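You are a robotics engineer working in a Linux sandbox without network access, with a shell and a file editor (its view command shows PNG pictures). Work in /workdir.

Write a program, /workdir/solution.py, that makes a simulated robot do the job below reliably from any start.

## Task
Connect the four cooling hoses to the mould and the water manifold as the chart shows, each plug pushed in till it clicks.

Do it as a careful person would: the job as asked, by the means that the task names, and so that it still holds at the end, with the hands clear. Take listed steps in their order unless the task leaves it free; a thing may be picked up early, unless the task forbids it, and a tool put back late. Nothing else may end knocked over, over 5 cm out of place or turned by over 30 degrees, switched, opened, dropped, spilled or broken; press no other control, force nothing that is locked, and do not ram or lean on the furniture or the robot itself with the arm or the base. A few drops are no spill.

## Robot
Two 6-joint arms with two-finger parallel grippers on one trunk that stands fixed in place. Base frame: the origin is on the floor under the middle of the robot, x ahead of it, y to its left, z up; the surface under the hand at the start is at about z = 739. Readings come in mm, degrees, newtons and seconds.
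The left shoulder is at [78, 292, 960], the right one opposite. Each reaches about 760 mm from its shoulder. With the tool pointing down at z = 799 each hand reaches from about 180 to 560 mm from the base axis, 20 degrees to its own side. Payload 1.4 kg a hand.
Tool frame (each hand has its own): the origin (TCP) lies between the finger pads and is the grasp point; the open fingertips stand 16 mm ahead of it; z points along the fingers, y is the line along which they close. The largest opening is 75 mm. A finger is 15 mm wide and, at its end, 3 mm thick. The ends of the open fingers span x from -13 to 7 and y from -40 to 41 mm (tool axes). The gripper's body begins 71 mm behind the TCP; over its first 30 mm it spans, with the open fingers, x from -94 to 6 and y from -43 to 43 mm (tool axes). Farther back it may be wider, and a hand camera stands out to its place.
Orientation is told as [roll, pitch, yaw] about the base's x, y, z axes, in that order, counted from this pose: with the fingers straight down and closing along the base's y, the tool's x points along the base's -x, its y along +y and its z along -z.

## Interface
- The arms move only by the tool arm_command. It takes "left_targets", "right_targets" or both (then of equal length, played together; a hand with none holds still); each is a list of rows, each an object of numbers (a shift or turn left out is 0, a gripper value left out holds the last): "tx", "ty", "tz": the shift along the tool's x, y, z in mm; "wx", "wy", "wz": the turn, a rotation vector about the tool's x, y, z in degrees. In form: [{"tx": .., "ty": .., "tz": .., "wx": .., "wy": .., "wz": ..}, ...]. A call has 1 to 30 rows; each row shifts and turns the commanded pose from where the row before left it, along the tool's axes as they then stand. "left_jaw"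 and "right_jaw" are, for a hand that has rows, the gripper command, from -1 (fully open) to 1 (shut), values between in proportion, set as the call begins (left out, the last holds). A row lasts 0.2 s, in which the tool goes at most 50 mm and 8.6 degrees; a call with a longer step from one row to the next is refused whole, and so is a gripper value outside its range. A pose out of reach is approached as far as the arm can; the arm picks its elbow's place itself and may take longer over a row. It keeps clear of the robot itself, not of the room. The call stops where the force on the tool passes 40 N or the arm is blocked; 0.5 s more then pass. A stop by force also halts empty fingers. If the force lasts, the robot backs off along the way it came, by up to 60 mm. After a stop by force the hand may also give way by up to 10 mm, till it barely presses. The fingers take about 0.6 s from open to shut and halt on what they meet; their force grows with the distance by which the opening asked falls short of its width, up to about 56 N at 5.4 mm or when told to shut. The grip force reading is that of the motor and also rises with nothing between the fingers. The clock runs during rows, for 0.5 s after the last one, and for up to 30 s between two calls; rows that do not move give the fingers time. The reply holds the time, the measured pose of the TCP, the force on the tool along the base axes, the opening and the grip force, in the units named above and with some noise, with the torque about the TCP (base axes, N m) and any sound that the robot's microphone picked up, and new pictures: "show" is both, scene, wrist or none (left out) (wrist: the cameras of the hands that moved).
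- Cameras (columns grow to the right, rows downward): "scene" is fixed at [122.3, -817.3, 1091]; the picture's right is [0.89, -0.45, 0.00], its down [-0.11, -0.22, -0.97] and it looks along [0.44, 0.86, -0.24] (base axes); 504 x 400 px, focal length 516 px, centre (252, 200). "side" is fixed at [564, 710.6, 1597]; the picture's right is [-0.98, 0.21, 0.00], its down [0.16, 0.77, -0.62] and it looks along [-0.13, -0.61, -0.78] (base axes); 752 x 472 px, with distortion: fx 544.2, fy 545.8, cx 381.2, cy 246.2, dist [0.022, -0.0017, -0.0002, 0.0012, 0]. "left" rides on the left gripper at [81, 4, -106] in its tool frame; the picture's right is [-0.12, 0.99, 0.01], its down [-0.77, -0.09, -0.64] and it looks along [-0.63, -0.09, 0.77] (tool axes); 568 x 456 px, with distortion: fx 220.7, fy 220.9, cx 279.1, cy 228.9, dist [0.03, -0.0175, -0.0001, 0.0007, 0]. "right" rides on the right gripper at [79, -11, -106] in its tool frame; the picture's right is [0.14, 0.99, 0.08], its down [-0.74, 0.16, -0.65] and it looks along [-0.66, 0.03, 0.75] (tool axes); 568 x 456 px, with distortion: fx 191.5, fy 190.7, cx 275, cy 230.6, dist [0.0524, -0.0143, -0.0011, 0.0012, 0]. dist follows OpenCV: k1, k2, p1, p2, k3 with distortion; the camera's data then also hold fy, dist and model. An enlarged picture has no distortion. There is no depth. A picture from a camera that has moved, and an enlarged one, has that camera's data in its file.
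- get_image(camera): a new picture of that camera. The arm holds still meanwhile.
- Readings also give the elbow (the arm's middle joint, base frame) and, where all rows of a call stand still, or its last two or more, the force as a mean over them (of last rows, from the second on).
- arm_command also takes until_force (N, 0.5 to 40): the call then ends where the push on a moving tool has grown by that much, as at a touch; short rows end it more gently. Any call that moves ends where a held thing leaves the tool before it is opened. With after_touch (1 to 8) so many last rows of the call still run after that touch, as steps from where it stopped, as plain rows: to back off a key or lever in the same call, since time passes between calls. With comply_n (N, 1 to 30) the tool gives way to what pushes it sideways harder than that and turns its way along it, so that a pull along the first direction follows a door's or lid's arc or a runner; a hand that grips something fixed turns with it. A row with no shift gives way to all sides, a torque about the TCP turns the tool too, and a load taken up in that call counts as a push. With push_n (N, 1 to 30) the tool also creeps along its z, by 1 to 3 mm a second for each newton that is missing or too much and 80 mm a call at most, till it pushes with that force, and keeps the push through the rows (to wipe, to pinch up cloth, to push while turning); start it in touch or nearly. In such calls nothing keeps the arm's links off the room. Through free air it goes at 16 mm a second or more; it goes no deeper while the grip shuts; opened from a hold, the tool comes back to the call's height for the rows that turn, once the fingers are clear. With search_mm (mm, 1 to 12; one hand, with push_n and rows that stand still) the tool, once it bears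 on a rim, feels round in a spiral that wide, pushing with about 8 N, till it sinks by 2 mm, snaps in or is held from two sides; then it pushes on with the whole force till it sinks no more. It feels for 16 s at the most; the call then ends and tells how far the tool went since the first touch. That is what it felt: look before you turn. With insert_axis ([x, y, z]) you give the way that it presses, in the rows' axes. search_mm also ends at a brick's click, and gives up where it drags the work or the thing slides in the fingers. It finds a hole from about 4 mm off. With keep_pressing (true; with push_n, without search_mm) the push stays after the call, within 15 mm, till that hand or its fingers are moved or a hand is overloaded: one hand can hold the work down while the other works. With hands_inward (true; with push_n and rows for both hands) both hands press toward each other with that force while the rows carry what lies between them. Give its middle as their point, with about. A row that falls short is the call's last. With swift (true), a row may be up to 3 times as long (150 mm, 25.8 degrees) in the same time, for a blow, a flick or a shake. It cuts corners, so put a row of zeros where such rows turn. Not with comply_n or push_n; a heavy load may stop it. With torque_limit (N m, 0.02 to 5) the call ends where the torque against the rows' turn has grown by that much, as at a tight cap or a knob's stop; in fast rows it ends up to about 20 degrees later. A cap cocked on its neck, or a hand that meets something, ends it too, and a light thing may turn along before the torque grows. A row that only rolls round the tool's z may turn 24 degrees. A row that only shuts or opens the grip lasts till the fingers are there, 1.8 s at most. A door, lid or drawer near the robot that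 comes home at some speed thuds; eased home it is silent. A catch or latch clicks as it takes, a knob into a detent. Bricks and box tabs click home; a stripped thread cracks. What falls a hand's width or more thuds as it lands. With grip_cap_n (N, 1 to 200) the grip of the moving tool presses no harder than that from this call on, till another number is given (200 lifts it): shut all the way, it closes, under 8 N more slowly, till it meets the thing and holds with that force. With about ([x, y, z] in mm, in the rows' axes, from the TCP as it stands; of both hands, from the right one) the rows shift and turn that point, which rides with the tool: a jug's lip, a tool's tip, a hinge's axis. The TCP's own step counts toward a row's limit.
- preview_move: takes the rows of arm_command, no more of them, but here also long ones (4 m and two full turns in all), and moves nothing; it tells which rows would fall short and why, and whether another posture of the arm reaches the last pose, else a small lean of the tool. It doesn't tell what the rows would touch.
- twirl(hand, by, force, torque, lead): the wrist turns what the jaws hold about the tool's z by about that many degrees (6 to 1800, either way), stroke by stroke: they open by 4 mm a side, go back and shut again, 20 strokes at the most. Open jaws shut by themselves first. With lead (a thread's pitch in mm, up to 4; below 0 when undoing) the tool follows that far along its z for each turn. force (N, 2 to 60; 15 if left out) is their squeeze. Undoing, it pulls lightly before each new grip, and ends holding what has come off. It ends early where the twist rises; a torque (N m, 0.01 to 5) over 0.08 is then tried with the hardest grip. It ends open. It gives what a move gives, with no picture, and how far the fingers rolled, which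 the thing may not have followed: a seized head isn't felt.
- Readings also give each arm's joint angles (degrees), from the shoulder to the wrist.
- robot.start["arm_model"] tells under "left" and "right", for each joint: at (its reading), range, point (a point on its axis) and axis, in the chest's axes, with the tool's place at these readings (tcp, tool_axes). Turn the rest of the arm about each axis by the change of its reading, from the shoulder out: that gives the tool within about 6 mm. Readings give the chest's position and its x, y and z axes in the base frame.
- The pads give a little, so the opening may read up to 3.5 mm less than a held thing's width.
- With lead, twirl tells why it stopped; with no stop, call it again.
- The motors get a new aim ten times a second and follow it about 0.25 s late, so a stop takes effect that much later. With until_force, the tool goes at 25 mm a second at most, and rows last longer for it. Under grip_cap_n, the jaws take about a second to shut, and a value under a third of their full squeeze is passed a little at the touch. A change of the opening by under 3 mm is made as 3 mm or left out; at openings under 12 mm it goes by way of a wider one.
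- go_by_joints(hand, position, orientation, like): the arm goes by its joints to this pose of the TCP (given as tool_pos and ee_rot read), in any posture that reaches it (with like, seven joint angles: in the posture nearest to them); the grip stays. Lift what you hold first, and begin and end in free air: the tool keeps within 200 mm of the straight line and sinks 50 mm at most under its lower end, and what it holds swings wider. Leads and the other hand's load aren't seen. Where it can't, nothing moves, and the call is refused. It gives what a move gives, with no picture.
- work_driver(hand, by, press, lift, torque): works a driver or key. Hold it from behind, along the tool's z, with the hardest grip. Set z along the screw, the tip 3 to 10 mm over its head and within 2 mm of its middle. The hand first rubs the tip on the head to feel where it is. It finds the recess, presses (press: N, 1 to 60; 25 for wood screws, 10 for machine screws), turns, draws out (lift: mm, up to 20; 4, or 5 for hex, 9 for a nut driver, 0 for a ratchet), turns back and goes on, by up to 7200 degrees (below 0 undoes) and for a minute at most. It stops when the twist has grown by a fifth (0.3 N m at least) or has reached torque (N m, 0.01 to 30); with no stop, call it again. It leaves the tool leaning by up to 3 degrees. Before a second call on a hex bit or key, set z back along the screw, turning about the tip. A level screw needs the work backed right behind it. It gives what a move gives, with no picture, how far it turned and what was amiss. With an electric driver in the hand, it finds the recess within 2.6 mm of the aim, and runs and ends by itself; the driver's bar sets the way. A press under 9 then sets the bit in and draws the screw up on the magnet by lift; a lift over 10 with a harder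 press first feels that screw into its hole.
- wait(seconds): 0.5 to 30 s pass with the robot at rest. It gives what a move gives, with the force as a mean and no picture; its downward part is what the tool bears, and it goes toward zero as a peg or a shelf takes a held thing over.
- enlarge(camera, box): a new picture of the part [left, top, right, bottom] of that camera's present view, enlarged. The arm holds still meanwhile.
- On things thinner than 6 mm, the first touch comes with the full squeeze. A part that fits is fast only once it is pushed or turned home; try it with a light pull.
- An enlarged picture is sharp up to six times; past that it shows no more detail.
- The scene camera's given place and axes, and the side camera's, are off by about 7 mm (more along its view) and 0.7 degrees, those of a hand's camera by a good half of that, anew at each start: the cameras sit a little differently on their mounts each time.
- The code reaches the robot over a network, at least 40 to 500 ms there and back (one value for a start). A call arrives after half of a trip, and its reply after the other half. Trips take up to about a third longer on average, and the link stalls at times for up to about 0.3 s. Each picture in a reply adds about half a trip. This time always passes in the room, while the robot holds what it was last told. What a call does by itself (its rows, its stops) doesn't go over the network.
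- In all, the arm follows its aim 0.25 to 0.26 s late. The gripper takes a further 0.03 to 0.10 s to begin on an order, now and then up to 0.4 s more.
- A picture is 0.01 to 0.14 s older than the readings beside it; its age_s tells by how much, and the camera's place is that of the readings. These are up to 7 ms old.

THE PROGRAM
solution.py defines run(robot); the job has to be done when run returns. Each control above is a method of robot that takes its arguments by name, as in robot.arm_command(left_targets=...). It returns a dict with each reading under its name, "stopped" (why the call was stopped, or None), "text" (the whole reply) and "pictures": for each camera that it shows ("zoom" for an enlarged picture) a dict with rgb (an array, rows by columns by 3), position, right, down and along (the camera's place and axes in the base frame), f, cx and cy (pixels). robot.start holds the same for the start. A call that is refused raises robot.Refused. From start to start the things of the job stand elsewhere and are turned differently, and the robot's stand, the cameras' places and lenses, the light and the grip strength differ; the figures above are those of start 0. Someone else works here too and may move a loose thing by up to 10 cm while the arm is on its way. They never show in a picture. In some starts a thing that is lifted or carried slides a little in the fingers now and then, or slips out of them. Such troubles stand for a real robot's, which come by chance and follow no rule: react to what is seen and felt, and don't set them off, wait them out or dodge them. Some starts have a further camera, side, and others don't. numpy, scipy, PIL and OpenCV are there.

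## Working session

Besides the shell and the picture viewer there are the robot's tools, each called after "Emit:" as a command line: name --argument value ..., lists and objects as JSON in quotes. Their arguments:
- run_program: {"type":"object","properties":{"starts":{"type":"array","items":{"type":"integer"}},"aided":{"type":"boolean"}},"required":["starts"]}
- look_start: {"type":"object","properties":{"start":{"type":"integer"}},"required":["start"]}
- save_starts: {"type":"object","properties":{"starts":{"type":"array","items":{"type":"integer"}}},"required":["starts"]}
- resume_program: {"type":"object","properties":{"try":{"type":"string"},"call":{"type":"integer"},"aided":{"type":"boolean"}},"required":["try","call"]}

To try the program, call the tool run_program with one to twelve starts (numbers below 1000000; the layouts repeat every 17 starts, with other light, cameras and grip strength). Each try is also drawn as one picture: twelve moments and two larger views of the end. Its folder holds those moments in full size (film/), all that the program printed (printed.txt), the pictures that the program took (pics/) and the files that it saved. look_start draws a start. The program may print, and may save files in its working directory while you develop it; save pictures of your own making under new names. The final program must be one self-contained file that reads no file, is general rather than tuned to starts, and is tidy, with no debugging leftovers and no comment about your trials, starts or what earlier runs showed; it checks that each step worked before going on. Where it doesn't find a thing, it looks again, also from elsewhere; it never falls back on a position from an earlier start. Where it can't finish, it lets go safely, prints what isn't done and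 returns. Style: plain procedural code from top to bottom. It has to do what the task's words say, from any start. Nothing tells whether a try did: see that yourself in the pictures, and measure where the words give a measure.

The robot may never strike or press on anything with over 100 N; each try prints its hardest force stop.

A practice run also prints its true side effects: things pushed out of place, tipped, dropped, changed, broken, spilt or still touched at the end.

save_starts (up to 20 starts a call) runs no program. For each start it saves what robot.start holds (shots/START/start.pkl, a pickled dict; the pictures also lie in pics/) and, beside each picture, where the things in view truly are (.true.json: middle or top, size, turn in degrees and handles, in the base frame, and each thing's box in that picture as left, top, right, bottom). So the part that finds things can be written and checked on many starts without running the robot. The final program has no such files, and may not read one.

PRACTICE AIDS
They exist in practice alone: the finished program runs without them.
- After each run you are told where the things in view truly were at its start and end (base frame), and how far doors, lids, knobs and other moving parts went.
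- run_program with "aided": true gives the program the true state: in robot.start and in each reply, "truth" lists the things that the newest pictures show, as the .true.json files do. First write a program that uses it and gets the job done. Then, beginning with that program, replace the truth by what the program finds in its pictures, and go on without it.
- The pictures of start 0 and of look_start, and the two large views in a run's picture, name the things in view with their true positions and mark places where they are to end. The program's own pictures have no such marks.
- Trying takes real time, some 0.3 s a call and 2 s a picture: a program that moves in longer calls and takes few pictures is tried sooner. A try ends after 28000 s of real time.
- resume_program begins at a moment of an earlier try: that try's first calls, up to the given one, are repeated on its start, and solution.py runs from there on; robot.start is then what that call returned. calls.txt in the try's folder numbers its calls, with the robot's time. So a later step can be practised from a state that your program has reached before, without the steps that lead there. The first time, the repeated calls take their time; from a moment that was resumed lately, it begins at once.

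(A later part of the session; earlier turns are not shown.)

View /tmp/end034_0.png

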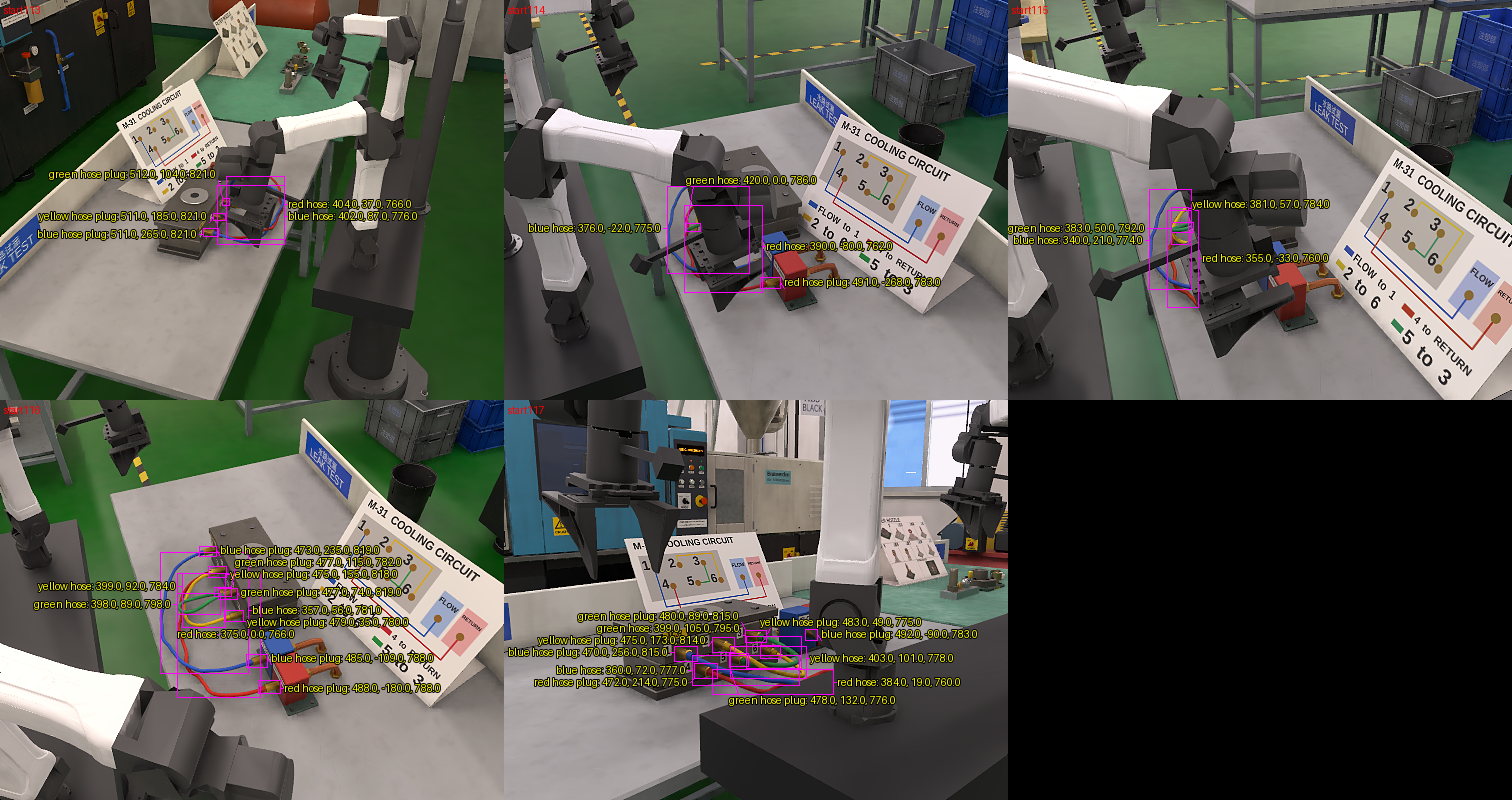

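View /tmp/end034_1.png

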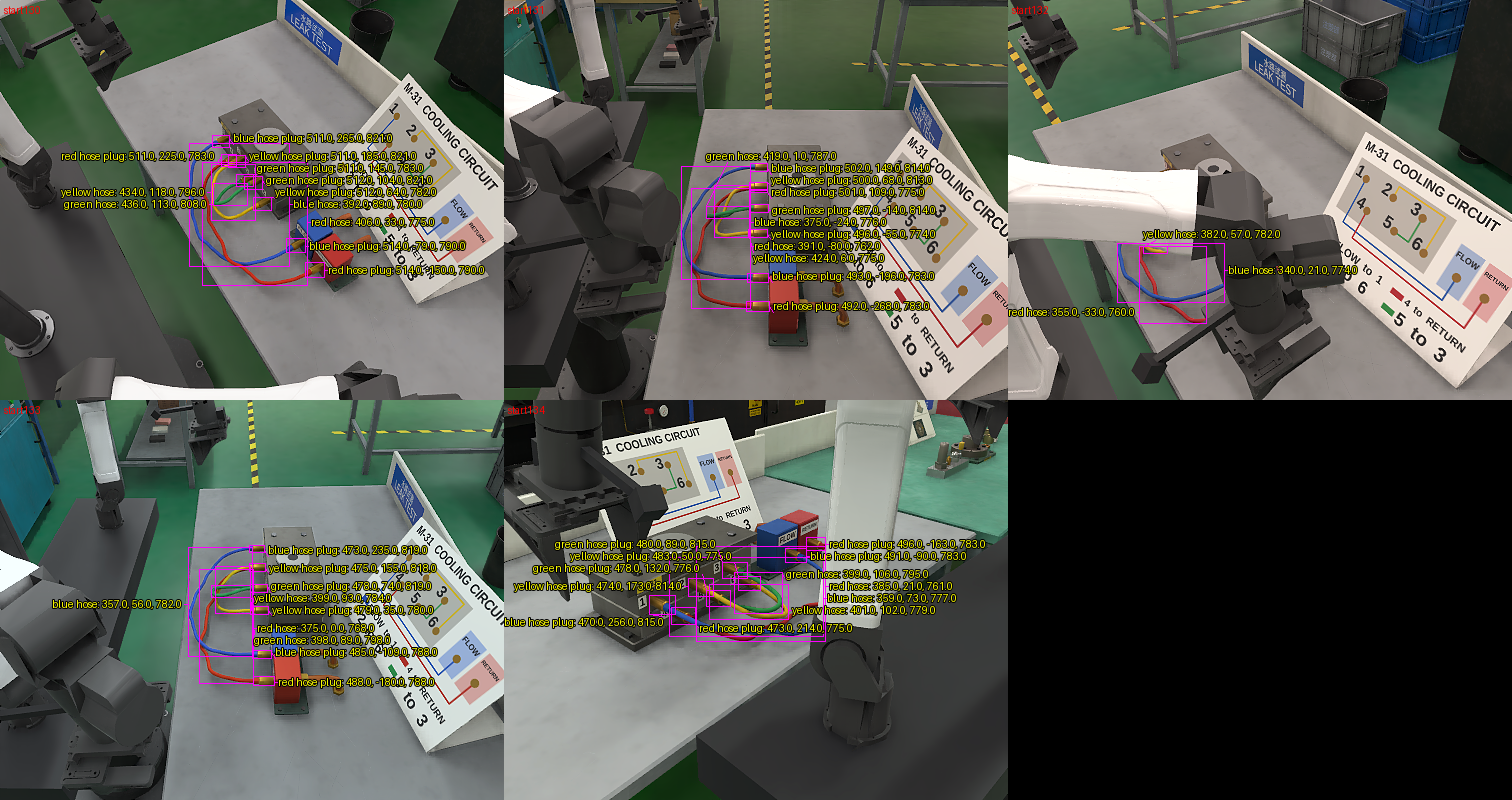

